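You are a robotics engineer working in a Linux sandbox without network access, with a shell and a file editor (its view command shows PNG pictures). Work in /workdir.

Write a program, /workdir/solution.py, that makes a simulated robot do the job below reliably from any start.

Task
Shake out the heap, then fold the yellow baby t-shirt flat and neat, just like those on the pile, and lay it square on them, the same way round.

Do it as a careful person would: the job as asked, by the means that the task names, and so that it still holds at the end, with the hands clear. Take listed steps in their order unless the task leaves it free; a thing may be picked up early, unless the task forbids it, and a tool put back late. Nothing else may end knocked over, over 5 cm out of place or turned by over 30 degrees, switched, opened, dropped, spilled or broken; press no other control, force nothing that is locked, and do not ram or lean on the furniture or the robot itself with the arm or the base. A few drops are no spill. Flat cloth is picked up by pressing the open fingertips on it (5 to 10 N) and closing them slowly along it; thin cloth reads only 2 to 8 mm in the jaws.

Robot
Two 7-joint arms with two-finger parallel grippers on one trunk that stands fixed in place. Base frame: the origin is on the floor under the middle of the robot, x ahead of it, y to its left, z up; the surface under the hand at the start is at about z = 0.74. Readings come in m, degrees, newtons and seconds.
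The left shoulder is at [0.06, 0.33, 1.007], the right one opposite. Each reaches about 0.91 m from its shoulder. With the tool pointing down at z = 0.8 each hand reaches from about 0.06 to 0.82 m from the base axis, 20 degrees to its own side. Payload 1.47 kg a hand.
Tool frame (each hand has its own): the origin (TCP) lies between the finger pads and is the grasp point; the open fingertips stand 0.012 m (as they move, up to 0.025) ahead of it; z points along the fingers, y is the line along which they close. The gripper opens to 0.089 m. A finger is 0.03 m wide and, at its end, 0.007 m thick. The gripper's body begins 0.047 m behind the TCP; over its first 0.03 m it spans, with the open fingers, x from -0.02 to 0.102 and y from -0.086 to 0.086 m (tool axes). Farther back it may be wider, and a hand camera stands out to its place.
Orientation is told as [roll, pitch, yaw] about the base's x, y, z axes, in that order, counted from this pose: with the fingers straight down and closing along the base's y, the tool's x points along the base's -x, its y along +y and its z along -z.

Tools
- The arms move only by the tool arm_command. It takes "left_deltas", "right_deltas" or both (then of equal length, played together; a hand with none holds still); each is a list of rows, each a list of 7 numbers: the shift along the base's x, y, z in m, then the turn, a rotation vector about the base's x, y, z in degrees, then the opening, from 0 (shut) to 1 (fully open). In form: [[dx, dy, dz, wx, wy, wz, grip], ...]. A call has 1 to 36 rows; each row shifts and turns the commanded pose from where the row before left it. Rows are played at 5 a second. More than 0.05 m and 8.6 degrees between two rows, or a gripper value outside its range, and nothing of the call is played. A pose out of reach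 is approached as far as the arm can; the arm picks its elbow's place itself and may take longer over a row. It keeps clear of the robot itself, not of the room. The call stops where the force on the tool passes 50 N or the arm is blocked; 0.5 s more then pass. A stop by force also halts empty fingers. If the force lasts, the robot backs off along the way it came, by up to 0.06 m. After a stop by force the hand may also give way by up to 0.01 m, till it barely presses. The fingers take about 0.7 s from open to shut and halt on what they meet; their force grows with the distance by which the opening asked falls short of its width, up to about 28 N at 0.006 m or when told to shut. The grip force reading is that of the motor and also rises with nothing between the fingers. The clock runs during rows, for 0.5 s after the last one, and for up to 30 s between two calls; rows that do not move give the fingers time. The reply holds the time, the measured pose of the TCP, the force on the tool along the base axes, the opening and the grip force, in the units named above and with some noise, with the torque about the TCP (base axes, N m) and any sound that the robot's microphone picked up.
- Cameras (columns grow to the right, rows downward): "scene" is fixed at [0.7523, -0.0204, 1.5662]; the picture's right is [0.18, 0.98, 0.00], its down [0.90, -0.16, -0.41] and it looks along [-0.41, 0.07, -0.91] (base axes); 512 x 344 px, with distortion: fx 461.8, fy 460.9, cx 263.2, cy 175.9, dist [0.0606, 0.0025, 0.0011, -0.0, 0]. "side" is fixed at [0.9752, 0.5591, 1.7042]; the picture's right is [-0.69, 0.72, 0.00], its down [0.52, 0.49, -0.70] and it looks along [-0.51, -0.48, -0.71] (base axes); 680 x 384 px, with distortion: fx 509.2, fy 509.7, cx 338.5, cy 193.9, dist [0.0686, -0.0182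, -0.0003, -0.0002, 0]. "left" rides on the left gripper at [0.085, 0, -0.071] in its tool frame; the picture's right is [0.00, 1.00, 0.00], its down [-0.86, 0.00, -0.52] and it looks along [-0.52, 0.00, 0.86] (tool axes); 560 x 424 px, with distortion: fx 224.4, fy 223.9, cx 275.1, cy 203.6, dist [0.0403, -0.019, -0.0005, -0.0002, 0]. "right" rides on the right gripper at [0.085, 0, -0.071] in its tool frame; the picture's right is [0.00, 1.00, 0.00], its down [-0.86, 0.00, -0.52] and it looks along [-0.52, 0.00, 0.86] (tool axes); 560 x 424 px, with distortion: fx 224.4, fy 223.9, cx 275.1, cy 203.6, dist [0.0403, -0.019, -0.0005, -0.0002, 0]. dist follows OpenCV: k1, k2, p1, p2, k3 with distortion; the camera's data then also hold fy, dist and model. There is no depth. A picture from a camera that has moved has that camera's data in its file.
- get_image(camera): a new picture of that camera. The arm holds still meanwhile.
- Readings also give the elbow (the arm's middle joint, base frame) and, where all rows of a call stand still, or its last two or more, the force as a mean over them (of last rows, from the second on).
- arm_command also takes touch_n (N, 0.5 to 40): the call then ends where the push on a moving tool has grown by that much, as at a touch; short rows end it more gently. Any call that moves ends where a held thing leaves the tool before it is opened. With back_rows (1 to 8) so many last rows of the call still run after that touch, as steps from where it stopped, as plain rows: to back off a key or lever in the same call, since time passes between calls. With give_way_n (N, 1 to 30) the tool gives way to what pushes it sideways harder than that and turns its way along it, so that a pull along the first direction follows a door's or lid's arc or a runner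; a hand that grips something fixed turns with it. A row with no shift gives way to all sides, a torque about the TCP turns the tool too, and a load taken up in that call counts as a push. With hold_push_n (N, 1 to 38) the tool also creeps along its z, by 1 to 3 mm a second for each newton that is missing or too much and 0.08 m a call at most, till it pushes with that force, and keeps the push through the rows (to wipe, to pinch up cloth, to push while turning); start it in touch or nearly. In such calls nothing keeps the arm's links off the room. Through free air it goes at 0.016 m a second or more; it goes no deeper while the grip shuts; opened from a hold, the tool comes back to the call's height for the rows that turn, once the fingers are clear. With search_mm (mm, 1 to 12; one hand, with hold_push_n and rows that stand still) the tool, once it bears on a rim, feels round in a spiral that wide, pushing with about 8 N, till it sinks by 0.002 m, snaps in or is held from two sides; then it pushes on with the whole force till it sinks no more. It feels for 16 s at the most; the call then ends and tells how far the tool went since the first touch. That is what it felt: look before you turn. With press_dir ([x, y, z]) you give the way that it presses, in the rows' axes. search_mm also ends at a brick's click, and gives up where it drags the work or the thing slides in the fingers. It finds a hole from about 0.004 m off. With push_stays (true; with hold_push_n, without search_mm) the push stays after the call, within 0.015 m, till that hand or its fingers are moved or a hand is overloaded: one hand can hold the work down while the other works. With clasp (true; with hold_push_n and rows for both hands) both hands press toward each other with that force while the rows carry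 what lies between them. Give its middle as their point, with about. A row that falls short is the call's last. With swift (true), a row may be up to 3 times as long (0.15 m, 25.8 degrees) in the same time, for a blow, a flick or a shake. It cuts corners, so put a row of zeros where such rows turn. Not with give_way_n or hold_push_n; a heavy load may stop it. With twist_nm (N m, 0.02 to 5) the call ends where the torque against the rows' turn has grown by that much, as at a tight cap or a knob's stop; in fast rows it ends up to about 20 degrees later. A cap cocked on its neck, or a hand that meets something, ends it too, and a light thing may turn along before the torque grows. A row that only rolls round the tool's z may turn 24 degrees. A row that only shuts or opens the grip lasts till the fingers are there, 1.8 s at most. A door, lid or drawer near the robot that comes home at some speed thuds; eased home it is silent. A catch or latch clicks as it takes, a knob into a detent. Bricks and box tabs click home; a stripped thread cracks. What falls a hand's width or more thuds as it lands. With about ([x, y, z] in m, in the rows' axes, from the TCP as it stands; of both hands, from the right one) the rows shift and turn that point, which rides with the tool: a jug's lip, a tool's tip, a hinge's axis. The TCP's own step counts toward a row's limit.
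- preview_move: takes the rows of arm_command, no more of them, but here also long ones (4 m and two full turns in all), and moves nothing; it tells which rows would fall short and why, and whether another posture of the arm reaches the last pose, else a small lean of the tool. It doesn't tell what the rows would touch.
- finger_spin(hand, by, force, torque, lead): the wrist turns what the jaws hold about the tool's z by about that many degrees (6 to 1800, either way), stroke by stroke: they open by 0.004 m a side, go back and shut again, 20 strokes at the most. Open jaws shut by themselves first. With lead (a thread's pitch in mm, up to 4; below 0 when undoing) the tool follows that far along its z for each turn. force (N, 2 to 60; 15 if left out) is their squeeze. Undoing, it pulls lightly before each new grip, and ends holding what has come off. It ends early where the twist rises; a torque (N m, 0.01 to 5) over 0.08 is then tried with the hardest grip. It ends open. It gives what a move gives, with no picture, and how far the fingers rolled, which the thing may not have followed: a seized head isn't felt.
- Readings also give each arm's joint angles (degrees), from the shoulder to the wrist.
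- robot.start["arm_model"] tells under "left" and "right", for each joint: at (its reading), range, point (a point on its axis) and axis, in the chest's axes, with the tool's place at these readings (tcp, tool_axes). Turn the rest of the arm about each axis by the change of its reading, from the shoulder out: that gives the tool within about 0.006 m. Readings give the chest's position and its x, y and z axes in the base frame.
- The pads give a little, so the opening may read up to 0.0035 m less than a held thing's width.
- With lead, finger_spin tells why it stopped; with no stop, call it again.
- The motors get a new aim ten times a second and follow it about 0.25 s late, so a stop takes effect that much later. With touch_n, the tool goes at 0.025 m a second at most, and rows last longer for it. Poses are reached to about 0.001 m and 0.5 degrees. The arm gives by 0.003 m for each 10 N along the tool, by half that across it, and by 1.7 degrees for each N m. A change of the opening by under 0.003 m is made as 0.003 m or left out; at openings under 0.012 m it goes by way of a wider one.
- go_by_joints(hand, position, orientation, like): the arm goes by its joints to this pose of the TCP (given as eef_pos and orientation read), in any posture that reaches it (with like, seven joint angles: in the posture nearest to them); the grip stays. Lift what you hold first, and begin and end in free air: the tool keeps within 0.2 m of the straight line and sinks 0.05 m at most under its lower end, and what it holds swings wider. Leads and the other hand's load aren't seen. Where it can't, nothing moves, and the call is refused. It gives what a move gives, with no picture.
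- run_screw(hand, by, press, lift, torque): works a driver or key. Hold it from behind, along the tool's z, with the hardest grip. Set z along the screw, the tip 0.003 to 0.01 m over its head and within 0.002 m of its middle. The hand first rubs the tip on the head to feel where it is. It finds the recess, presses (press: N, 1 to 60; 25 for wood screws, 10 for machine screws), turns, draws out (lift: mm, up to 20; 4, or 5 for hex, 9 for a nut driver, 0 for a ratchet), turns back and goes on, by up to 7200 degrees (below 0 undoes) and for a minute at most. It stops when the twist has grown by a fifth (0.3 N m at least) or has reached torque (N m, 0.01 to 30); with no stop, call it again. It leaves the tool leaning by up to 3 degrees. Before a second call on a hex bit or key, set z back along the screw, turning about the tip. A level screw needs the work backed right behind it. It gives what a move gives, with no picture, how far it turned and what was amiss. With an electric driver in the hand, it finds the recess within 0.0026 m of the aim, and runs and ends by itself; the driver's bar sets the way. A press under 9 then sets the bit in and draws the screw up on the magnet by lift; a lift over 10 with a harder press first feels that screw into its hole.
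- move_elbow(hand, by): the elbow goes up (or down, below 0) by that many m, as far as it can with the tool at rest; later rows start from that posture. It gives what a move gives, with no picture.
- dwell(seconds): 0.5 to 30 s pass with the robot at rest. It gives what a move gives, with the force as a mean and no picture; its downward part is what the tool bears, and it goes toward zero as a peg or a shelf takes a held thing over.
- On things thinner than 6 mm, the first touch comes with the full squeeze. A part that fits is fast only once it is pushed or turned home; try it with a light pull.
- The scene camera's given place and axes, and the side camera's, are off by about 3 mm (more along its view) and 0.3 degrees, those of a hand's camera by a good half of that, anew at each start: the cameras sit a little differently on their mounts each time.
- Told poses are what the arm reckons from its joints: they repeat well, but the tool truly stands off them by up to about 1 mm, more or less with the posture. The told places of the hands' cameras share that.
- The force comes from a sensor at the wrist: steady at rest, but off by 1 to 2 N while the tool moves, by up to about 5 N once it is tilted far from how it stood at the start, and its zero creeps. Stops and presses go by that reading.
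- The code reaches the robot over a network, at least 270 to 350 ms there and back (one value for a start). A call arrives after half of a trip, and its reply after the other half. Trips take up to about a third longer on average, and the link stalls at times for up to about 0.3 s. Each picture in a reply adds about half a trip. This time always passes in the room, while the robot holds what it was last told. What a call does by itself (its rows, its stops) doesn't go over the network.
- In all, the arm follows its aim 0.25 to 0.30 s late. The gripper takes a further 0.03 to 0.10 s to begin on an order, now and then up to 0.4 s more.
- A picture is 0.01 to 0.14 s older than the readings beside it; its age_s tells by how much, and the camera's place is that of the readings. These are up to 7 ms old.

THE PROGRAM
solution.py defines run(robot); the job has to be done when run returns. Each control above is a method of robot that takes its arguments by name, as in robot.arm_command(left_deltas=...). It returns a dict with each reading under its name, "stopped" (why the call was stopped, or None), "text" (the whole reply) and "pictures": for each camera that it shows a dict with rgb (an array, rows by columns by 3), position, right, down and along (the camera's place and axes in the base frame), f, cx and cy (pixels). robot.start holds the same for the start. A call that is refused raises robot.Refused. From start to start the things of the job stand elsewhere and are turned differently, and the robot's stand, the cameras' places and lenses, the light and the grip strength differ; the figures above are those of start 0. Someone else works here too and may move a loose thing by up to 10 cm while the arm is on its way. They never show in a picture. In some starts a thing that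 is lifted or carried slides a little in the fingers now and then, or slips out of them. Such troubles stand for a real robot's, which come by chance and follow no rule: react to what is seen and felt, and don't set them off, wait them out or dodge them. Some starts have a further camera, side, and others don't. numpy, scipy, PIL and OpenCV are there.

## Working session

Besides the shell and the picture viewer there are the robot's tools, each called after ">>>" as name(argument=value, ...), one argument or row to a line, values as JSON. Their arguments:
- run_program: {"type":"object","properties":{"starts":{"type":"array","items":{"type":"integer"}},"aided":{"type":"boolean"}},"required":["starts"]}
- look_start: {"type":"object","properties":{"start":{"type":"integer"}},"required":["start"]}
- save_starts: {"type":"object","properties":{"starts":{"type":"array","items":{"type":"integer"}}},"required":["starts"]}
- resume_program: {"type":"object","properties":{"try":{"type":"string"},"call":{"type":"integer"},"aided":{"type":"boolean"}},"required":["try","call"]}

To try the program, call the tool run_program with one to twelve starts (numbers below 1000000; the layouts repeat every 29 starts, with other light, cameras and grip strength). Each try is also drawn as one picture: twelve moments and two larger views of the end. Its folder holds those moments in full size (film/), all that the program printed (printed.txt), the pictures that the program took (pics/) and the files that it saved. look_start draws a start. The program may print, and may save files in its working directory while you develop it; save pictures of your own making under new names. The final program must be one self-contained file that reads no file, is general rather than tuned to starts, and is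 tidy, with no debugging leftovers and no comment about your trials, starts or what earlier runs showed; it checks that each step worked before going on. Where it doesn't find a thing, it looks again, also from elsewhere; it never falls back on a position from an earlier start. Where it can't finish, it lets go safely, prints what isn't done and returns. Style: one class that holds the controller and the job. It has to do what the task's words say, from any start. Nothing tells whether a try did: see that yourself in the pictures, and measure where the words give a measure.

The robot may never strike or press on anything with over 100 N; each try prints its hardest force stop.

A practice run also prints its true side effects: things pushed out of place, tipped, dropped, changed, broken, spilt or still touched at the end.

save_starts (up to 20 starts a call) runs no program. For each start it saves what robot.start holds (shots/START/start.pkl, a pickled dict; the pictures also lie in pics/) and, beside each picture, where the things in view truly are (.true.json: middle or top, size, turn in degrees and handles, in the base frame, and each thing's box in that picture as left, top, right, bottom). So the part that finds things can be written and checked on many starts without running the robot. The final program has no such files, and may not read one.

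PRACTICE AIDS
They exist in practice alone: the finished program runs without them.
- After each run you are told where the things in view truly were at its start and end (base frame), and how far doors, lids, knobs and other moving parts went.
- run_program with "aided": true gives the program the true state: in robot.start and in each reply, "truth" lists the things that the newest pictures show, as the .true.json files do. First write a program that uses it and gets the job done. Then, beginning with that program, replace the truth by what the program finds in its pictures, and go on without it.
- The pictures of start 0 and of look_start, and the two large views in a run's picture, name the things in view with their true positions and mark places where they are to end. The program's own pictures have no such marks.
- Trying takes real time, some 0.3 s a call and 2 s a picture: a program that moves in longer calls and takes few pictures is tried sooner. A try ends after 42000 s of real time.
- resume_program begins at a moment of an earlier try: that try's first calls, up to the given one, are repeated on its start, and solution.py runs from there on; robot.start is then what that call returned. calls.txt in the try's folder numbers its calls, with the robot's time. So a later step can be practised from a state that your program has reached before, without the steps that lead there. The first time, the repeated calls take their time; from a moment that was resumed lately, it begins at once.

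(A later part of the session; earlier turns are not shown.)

View /workdir/viz/a.jpg

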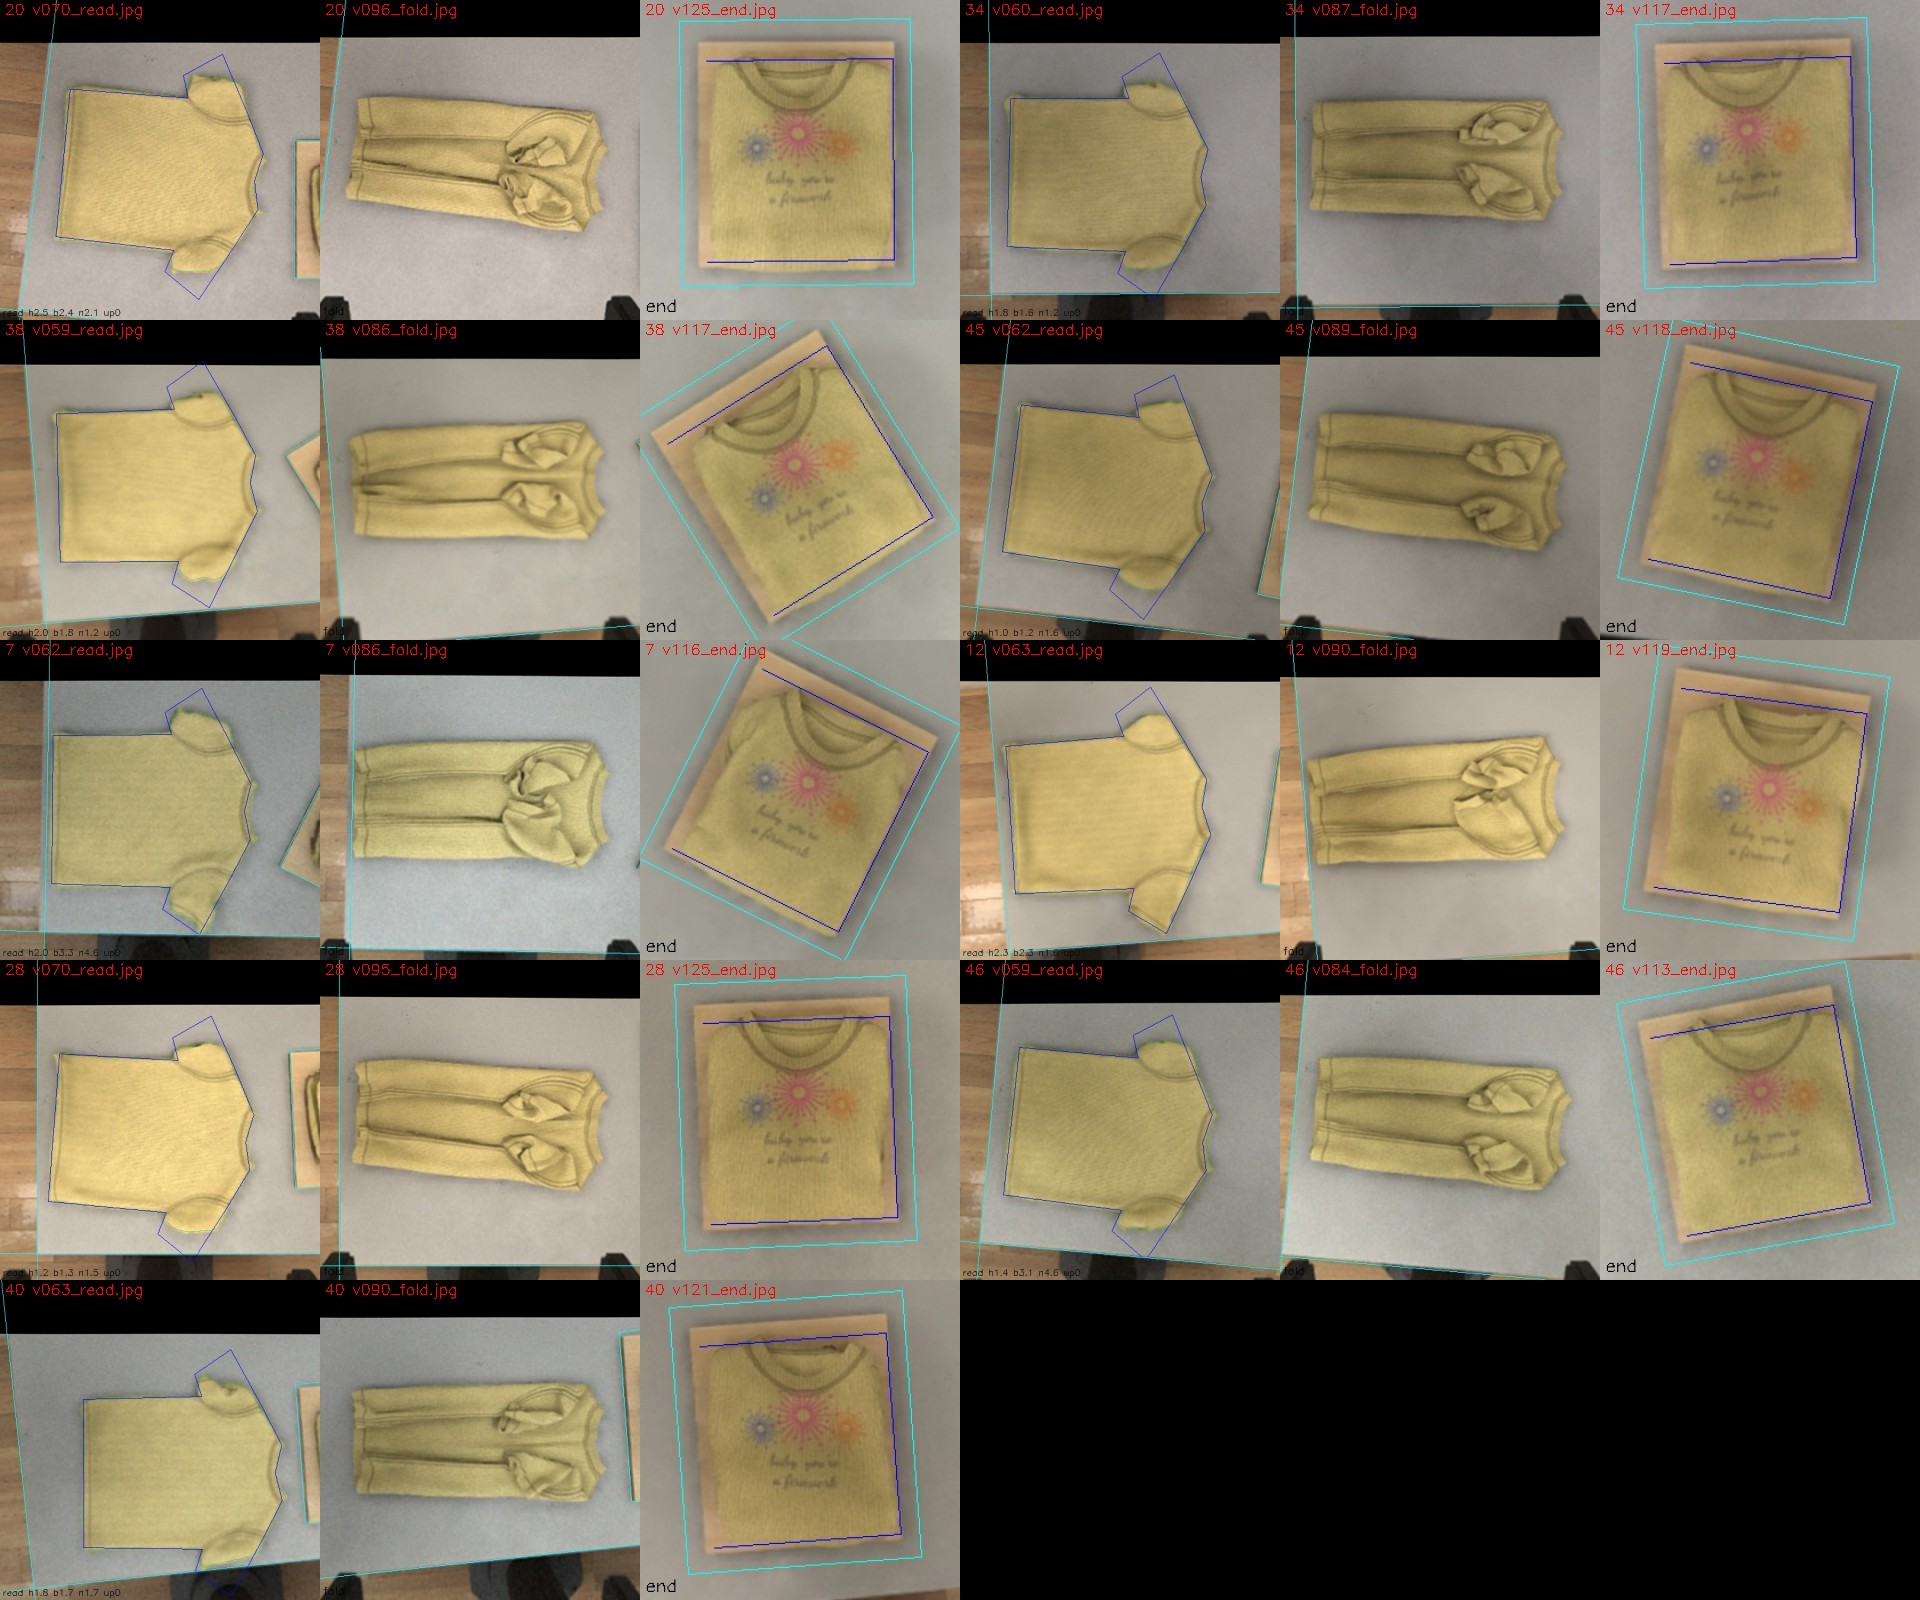

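```bash
cd /workdir/dev; wc core.py; sed -n 1,420p core.py
```

```text
 1106  7066 62489 core.py
"""Shake out a t-shirt, fold it like those on the pile and lay it on them."""
import contextlib
import itertools

import cv2
import numpy as np
from scipy import ndimage, optimize
from scipy.spatial.transform import Rotation

TABLE_Z = 0.74
CLOTH_Z = 0.744
PILE_Z = 0.789
TIME_LIMIT = 1700
TIME_TO_REDO = 700
SHOULDER = {"left": np.array([0.06, 0.33, 1.007]), "right": np.array([0.06, -0.33, 1.007])}
SIDE = {"left": 1, "right": -1}
OTHER = {"left": "right", "right": "left"}
FINGERS_DOWN = np.diag([-1.0, 1.0, -1.0])
CAMERA_AT = np.array([0.085, 0.0, -0.071])
FULL_GAP = 0.089
HELD_GAP = 0.0012
FINGERTIP = 0.025
# Balls (x, y, z, radius in the tool's frame) that cover fingers, body, camera and wrist.
HAND_BALLS = np.array([(0, 0, 0.01, 0.018), (0, 0.04, -0.04, 0.03), (0, -0.04, -0.04, 0.03), (0, 0, -0.09, 0.042),
                       (0.085, 0, -0.078, 0.02), (-0.045, 0, -0.11, 0.022), (0, 0, -0.16, 0.045), (0, 0, -0.24, 0.055)])

# Top view of the table: cell [i, j] lies at GRID_ORIGIN + CELL * (i, j).
CELL = 0.002
GRID_ORIGIN = np.array([0.10, -0.75])
GRID = GRID_ORIGIN + CELL * np.stack(np.mgrid[:420, :720], axis=-1)

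# One half of the flat shirt: (from the hem towards the neck, from the middle outwards).
HEM = (0.0, 0.125)
ARMPIT = (0.200, 0.129)
CUFF_LOW = (0.188, 0.166)
CUFF_TOP = (0.250, 0.208)
SEAM_TOP = (0.300, 0.115)
COLLAR = (0.335, 0.047)
NAPE = (0.324, 0.0)
MIDDLE = (0.167, 0.0)

# A folded shirt: its size, its pink flower from its middle, and the slope of the line of flowers.
PACKET = np.array([0.176, 0.163])
FLOWER = np.array([0.02, 0.0])
FLOWER_SLOPE = 20


class ShirtFolder:
    """Controller and job. A hand's pose is [x, y, z, yaw, tilt about x, tilt about y, grip]."""

    def __init__(self, robot):
        self.robot = robot
        self.state = robot.start
        self.yaw = {hand: self.rough_yaw(hand) for hand in SIDE}
        self.grip = {hand: min(1.0, self.state[hand + "_finger_gap"] / FULL_GAP) for hand in SIDE}
        self.goal, self.holding = {}, set()
        self.edges = []
        self.board = self.pile = self.spot = None
        self.carried = False
        self.ahead = np.array([1.0, 0.0])
        self.to_collar = -self.ahead

    # ---------------------------------------------------------------- geometry

    @staticmethod
    def angle(vector):
        return float(np.degrees(np.arctan2(vector[1], vector[0])))

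    @staticmethod
    def heading(degrees):
        return np.array([np.cos(np.radians(degrees)), np.sin(np.radians(degrees))])

    @staticmethod
    def unit(vector):
        return vector / max(np.linalg.norm(vector), 1e-9)

    @staticmethod
    def left_of(vector):
        return np.array([-vector[1], vector[0]])

    @staticmethod
    def axes(yaw, tilt):
        lean = Rotation.from_rotvec([tilt[0], tilt[1], 0], degrees=True)
        return (lean * Rotation.from_euler("z", yaw, degrees=True)).as_matrix() @ FINGERS_DOWN

    def lean(self, direction, degrees):
        """The tilt that swings the fingertips towards a level direction."""
        return -self.left_of(self.unit(direction[:2])) * degrees

    @staticmethod
    def stretch(hand, tips, along):
        """Distance from shoulder to wrist with the fingers along given directions; the arm is straight at 0.649 m."""
        offset = tips - 0.272 * along - SHOULDER[hand]
        depth = (offset * along).sum(axis=-1)
        return np.hypot(depth, np.linalg.norm(offset - depth[..., None] * along, axis=-1) - 0.076)

    def strain(self, hand, tips, along):
        """By how much the arm would be too straight or too bent, or its wrist too near the trunk."""
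        stretch = self.stretch(hand, tips, along)
        return (stretch - 0.635).clip(0) + 0.3 * (0.27 - stretch).clip(0) + (0.26 - (tips - 0.272 * along)[..., 0]).clip(0)

    def stretch_of_arm(self, hand, point, tilt):
        along = self.axes(0, tilt)[:, 2]
        return self.stretch(hand, point + FINGERTIP * along, along)

    def tilt_to_reach(self, hand, point, direction=None, limit=0.62):
        """The least tilt, outwards or along a given line, with which the hand gets to a point."""
        outwards = (point - SHOULDER[hand])[:2]
        direction = outwards if direction is None else direction * np.sign(direction @ outwards)
        tilts = [self.lean(direction, degrees) for degrees in range(0, 72, 2)]
        return min(tilts, key=lambda tilt: max(self.stretch_of_arm(hand, point, tilt), limit))

    def mid_yaw(self, hand, point):
        """The yaw at which the last joint is in the middle of its range."""
        return self.angle(point[:2] - SHOULDER[hand][:2]) + 180 * SIDE[hand]

    def yaw_for(self, hand, point, camera_side):
        """The yaw within the wrist's range that puts the hand's camera on a given side."""
        middle = self.mid_yaw(hand, point)
        return middle + (self.angle(camera_side) - middle) % 360 - 180

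    def slanted(self, hand, tips, direction, degrees):
        """The tilt that points the fingertips back along a direction of travel, as far as reach and trunk allow."""
        options, onwards = [], np.array([*(0.015 * self.unit(direction)), 0.02])
        for slant in range(degrees, -46, -5):
            for sideways in range(-30, 31, 6):
                tilt = self.lean(-direction, slant) + self.lean(self.left_of(direction), sideways)
                along = self.axes(0, tilt)[:, 2]
                options.append((degrees - slant + 1.2 * abs(sideways) + 4000 * self.strain(hand, tips + onwards, along), tilt))
        return min(options, key=lambda option: option[0])[1]

    def balls(self, pose):
        return pose[:3] + HAND_BALLS[:, :3] @ self.axes(pose[3], pose[4:6]).T

    def headroom(self, pose):
        """How far the hand may sink before its knuckles, body or camera come too near the table."""
        heights = self.balls(pose)[:, 2] - HAND_BALLS[:, 3] - TABLE_Z
        return min(heights[1:3].min(), heights[3:].min() - 0.012)

    @staticmethod
    def gap_between(balls, others):
        return (np.linalg.norm(balls[:, None] - others, axis=2) - HAND_BALLS[:, 3:] - HAND_BALLS[:, 3]).min()

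    def aim(self, hand, tips, along, camera):
        """The waypoint with the fingertips at a point, the fingers along a direction and the camera to a side."""
        tilt = self.lean(along, np.degrees(np.arccos(-along[2])))
        level = Rotation.from_rotvec([-tilt[0], -tilt[1], 0], degrees=True).apply([*camera, 0] - along * (along[:2] @ camera))
        return dict(tips=tips, tilt=tilt, yaw=self.yaw_for(hand, tips, level))

    def on_shirt(self, frame, points):
        """Shirt coordinates to table coordinates; a frame is [x, y, heading] of the hem's middle."""
        up = self.heading(frame[2])
        return frame[:2] + np.asarray(points) @ np.array([up, self.left_of(up)])

    def in_frame(self, frame, points):
        up = self.heading(frame[2])
        return (points - frame[:2]) @ np.array([up, self.left_of(up)]).T

    # ------------------------------------------------------------------ motion

    def position(self, hand):
        return np.array(self.state[hand + "_eef_pos"])

    def rough_yaw(self, hand):
        """The yaw with its full turns, as the last joint tells it."""
        return self.mid_yaw(hand, self.position(hand)) + SIDE[hand] * self.state[hand + "_joint angles"][6]

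    def pose(self, hand):
        turn = Rotation.from_euler("xyz", self.state[hand + "_orientation"], degrees=True)
        up = turn.apply([0, 0, 1])
        tilt = self.unit(np.cross([0, 0, 1], up)) * np.degrees(np.arccos(np.clip(up[2], -1, 1)))
        yaw = (Rotation.from_rotvec(-tilt, degrees=True) * turn).as_rotvec(degrees=True)[2]
        yaw += 360 * round((self.yaw[hand] - yaw) / 360)
        return np.array([*self.position(hand), yaw, *tilt[:2], self.grip[hand]])

    def fingertips(self, hand):
        pose = self.pose(hand)
        return pose[:3] + FINGERTIP * self.axes(0, pose[4:6])[:, 2]

    def next_pose(self, hand, pose, at=None, tips=None, by=None, yaw=None, tilt=None, grip=None, rows=1):
        pose = pose.copy()
        if at is not None or tips is not None:
            pose[:3] = tips if at is None else at
        if by is not None:
            pose[:3] += by
        if yaw is not None:
            pose[3] = yaw
        if tilt is not None:
            pose[4:6] = self.tilt_to_reach(hand, pose[:3]) if isinstance(tilt, str) else tilt
        if tips is not None:
            pose[:3] -= FINGERTIP * self.axes(0, pose[4:6])[:, 2]
        if grip is not None:
            pose[6] = grip
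        pose[2] -= min(0, self.headroom(pose))
        return pose, rows

    @staticmethod
    def steps(start, end, step, rows=1):
        """The poses of the hands after each of the rows that take them from start to end."""
        change = end - start
        turn = (abs(change[:, 3]) + np.linalg.norm(change[:, 4:6], axis=1)).max()
        count = max(rows, np.linalg.norm(change[:, :3], axis=1).max() / step, turn / (20 if step > 0.05 else 8))
        return list(np.linspace(start, end, int(np.ceil(count - 1e-6)) + 1)[1:])

    def plan(self, ways, step):
        path = [np.array([self.pose(hand) for hand in ways])]
        for index in range(max(map(len, ways.values()))):
            goals, rows = zip(*[self.next_pose(hand, last, **(way[index] if index < len(way) else {}))
                                for (hand, way), last in zip(ways.items(), path[-1])])
            path += self.steps(path[-1], np.array(goals), step, max(rows))
        return path

    def clearance(self, ways):
        """The gap between the two hands, all along the way."""
        poses, gaps = {hand: self.pose(hand) for hand in SIDE}, []
        for moment in self.plan(ways, 0.02):
            poses.update(zip(ways, moment))
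            gaps.append(self.gap_between(*map(self.balls, poses.values())))
        return np.array(gaps)

    def move(self, ways, step=0.045, **options):
        """Take one or both hands through their waypoints (arguments of next_pose) in step."""
        gaps = self.clearance(ways)
        if gaps.min() < min(0, gaps[0] - 0.003):
            raise RuntimeError("the hands would meet")
        start, *rest = self.plan(ways, step)
        self.goal.update(zip(ways, rest[-1]))
        if step > 0.05:
            options["swift"] = True
        for _ in range(8):
            lead = self.steps(start, rest[0], step)[:-1]
            part = np.array([start, *lead, *rest][:37])
            for hand, poses in zip(ways, part.swapaxes(0, 1)):
                options[hand + "_deltas"] = [self.row(a, b) for a, b in zip(poses, poses[1:])]
            self.state = self.robot.arm_command(**options)
            fell_short, reached = "out of reach" in self.state["text"], len(part) - 1
            if fell_short or self.state["stopped"]:
                misses = np.linalg.norm(part[::-1, :, :3] - [self.position(hand) for hand in ways], axis=2)
                reached -= misses.sum(axis=1).argmin()
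            for hand, pose in zip(ways, part[reached]):
                self.yaw[hand], self.grip[hand] = pose[3], pose[6]
            self.check_hold()
            if self.state["stopped"]:
                if "touch_n" in options:
                    return
                raise RuntimeError("the arm was stopped: " + self.state["stopped"])
            start, rest = part[reached], rest[max(fell_short, reached - len(lead)):]
            if not rest:
                return
            if fell_short:
                start, rest = np.array([self.pose(hand) for hand in ways]), rest[len(rest) // 3:]

    def shortfall(self, hand):
        return np.linalg.norm(self.position(hand) - self.goal[hand][:3])

    def easy_posture(self, hand, pose):
        """Rough joint angles for a pose, with no joint near its end."""
        twist = np.clip(SIDE[hand] * (pose[3] - self.mid_yaw(hand, pose)), -170, 170)
        return np.array([-SIDE[hand] * self.angle(pose[:3] - SHOULDER[hand]), 0, 0, 110, 0, 80, twist])

    def wound_up(self, hand):
        off = abs(self.state[hand + "_joint angles"] - self.easy_posture(hand, self.pose(hand)))
        return off[::2].max() > 75

    def change_posture(self, hand, pose):
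        turn = Rotation.from_matrix(self.axes(pose[3], pose[4:6]) @ FINGERS_DOWN)
        try:
            self.state = self.robot.go_by_joints(hand=hand, position=pose[:3].tolist(),
                                                 orientation=turn.as_euler("xyz", degrees=True).tolist(),
                                                 like=self.easy_posture(hand, pose).tolist())
        except self.robot.Refused:
            return
        self.yaw[hand] = self.rough_yaw(hand)

    def in_turn(self, ways):
        """The ways timed so that the hands keep clear of each other: together, one after the other, or roundabout."""
        def timings(ways):
            yield ways
            for first in ways if len(ways) == 2 else ():
                yield {first: ways[first], OTHER[first]: [{}] * len(ways[first]) + ways[OTHER[first]]}

        def after(first, then):
            count = max(map(len, first.values()))
            return {hand: (first[hand] + [{}] * count)[:count] + then[hand] for hand in then}

        options = list(timings(ways))
        if not self.holding and len(ways) == 2:
            apart = self.unit((self.position("left") - self.position("right")) * [1, 1, 0])
            parting = {hand: [dict(by=0.025 * side * apart)] for hand, side in SIDE.items()}
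            options += [after(parting, timing) for timing in timings(ways)]
            options += [after(out, timing) for out in timings({hand: self.parking(hand) for hand in SIDE})
                        for timing in timings(ways)]
        margins = []
        for option in options:
            gaps = self.clearance(option)
            margins.append(gaps.min())
            if gaps.min() > min(0.03, gaps[0] - 0.002, gaps[-1] - 0.002):
                break
        return options[np.argmax(margins)]

    def travel(self, ways, step=0.10):
        """Move through free air; an empty arm that falls short, or has wound up its shoulder, changes its posture."""
        self.move(self.in_turn(ways), step)
        for hand in sorted(ways, key=lambda hand: -SIDE[hand] * self.goal[hand][1]):
            apart = np.linalg.norm(self.goal[hand][:3] - self.position(OTHER[hand])) > 0.3
            unwind = self.wound_up(hand) and self.position(hand)[2] > 0.95
            if hand not in self.holding and apart and (unwind or self.shortfall(hand) > 0.03):
                self.change_posture(hand, self.goal[hand])

    def row(self, start, end):
        turn = Rotation.from_matrix(self.axes(end[3], end[4:6]) @ self.axes(start[3], start[4:6]).T)
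        return np.r_[end[:3] - start[:3], turn.as_rotvec(degrees=True), np.clip(end[6], 0, 1)].tolist()

    def check_hold(self):
        for hand in self.holding:
            if self.state[hand + "_finger_gap"] < HELD_GAP:
                raise RuntimeError(f"the {hand} hand holds no cloth")

    def parking(self, hand):
        """Waypoints up and out to the hand's own side."""
        here = self.position(hand)
        there = np.array([0.38, 0.45 * SIDE[hand] + (0 if self.spot is None else self.spot[1] / 2), 1.02])
        way = [dict(at=[*here[:2], 0.90])] if here[2] < 0.86 else []
        return way + [dict(at=there, yaw=225 * SIDE[hand], tilt=(0, 0))]

    def pinch_poses(self, hand, point, line, gap, top, either_way):
        """Poses just over a point with both fingertips level and the jaws about square to a line, easiest first."""
        options = []
        for skew in (0, 12, -12, 25, -25):
            for turned in (0, 180) if either_way else (0,):
                camera_side = self.heading(self.angle(line) + skew + turned)
                yaw = self.yaw_for(hand, point, camera_side)
                for lean in range(-18, 55, 6):
                    tilt = self.lean(camera_side, lean)
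                    along = self.axes(0, tilt)[:, 2]
                    tips = np.array([*point, top + 0.015 * np.linalg.norm(along[:2])]) - 0.002 * along
                    stretch = max(self.stretch(hand, tips + depth * along, along) for depth in (-0.04, 0.005))
                    if abs(yaw - self.mid_yaw(hand, point)) < 157 and stretch < 0.642:
                        options.append((lean ** 2 + 3 * skew ** 2 + 2 * turned,
                                        np.array([*(tips - FINGERTIP * along), yaw, *tilt, gap / FULL_GAP])))
        return sorted(options, key=lambda option: option[0])

    def plan_pinch(self, grasps, top=CLOTH_Z, either_way=True, margin=0.0):
        """How awkward grasps (hand -> point, side for the camera, opening) are, and the easiest poses for them."""
        choices = []
        for hand, (point, line, gap) in grasps.items():
            for normal, offset in self.edges:
                point = point - normal * max(0, point @ normal + 0.008 - offset)
            choices.append([(cost, pose, self.balls(pose)) for cost, pose in self.pinch_poses(hand, point, line, gap, top, either_way)])
        for choice in sorted(itertools.product(*choices), key=lambda choice: sum(option[0] for option in choice)):
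            costs, poses, balls = zip(*choice)
            if len(balls) == 1 or min(self.gap_between(*balls) - 0.008, np.linalg.norm(balls[0][-1] - balls[1][-1]) - 0.19) > margin:
                return sum(costs), dict(zip(grasps, poses))
        return np.inf, None

    def hover(self, grasps, top, either_way):
        """Bring the hands over their grasps; arms that fall short try again from an easy posture, leaning further apart."""
        free = [hand for hand in SIDE if hand not in self.holding]
        for margin in (0, 0.008, 0.016):
            _, poses = self.plan_pinch(grasps, top, either_way, margin)
            if poses is None:
                break
            over = {hand: self.parking(hand) for hand in free}
            for hand, pose in poses.items():
                over[hand] = [dict(at=pose[:3] - 0.07 * self.axes(0, pose[4:6])[:, 2], yaw=pose[3], tilt=pose[4:6], grip=pose[6])]
            self.travel(over)
            if max(map(self.shortfall, grasps)) < 0.02:
                return poses
            self.travel({hand: self.parking(hand) for hand in free})
            for hand in grasps:
                self.change_posture(hand, self.goal[hand])
        raise RuntimeError("the hands cannot get at the cloth")

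    def pinch(self, grasps, top=CLOTH_Z, drift=(0, 0), either_way=True):
        """Press the open fingertips on the cloth and close them along it, drifting so that one finger stays put."""
        poses = self.hover(grasps, top, either_way)
        self.move({hand: [dict(at=pose[:3], yaw=pose[3], tilt=pose[4:6], grip=pose[6], rows=4)] for hand, pose in poses.items()})
        if max(map(self.shortfall, grasps)) > 0.015:
            raise RuntimeError("the cloth is out of reach")
        self.move({hand: [dict(rows=3), dict(grip=0.016 / FULL_GAP, by=[*np.multiply(drift, gap / 2 - 0.006), 0], rows=4),
                          dict(grip=0.0)] for hand, (_, _, gap) in grasps.items()}, hold_push_n=7.0)
        self.holding |= set(grasps)
        self.check_hold()

    def release(self, hands, gap, away=(0, 0)):
        """Open the jaws and draw the fingers out of the cloth."""
        self.holding -= set(hands)
        inwards = 0.012 * np.sign(0.45 - np.mean([self.position(hand)[0] for hand in hands]))
        self.move({hand: [dict(grip=gap / FULL_GAP, rows=2), dict(by=[*away, 0.02], rows=2), dict(by=[inwards, 0, 0.06], rows=2)]
                   for hand in hands})

    def hold_edge(self, middle, height, heading, slant, width, near="left"):
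        """A waypoint with the hands on the corners of an edge, and how awkward it is. The fingers slant towards
        the heading as nearly as reach allows; the near hand leans away to leave room for the other arm."""
        way, far = self.heading(heading), OTHER[near]
        across = self.left_of(way)
        lean, roll = np.meshgrid(np.arange(-15, 58, 3), np.arange(-60, 71, 2), indexing="ij")
        forwards, sideways = np.cos(np.radians(lean)) * np.sin(np.radians(roll)), np.sin(np.radians(lean))
        along = np.dstack([forwards[..., None] * way - sideways[..., None] * across, -np.sqrt(1 - forwards ** 2 - sideways ** 2)])
        tips = {hand: np.array([*(middle + across * side * width / 2), height]) for hand, side in ((near, 1), (far, -1))}
        cost = {hand: (roll - slant) ** 2 + 0.7 * lean ** 2 + 1e6 * self.strain(hand, tips[hand], along) for hand in tips}
        beside_far_arm = SIDE[near] * self.left_of(self.unit((tips[far] - SHOULDER[far])[:2]))
        cost[near] += 3e5 * (0.15 - (tips[near] - 0.272 * along - SHOULDER[far])[..., :2] @ beside_far_arm).clip(0) ** 2
        too_close = lean[:, :1] < lean[:, 0] + np.interp(width, [0.13, 0.21, 0.24], [30, 0, -9])
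        both = cost[near].min(axis=1)[:, None] + cost[far].min(axis=1) + 1e9 * too_close
        rows = np.unravel_index(both.argmin(), both.shape)
        return {hand: self.aim(hand, tips[hand], along[row, cost[hand][row].argmin()], -across)
                for hand, row in zip(tips, rows)}, both.min()

    def edge_grasps(self, middle, up, width, gap, near="left"):
        """Grasps on the two corners of an edge that runs across the shirt."""
        far = self.left_of(up)
        return {near: (middle - far * width / 2, far, gap), OTHER[near]: (middle + far * width / 2, far, gap)}

    def move_both(self, waypoints, **options):
        return self.move({hand: [point[hand] for point in waypoints] for hand in SIDE}, **options)

    # ------------------------------------------------------------------ vision

    @staticmethod
```

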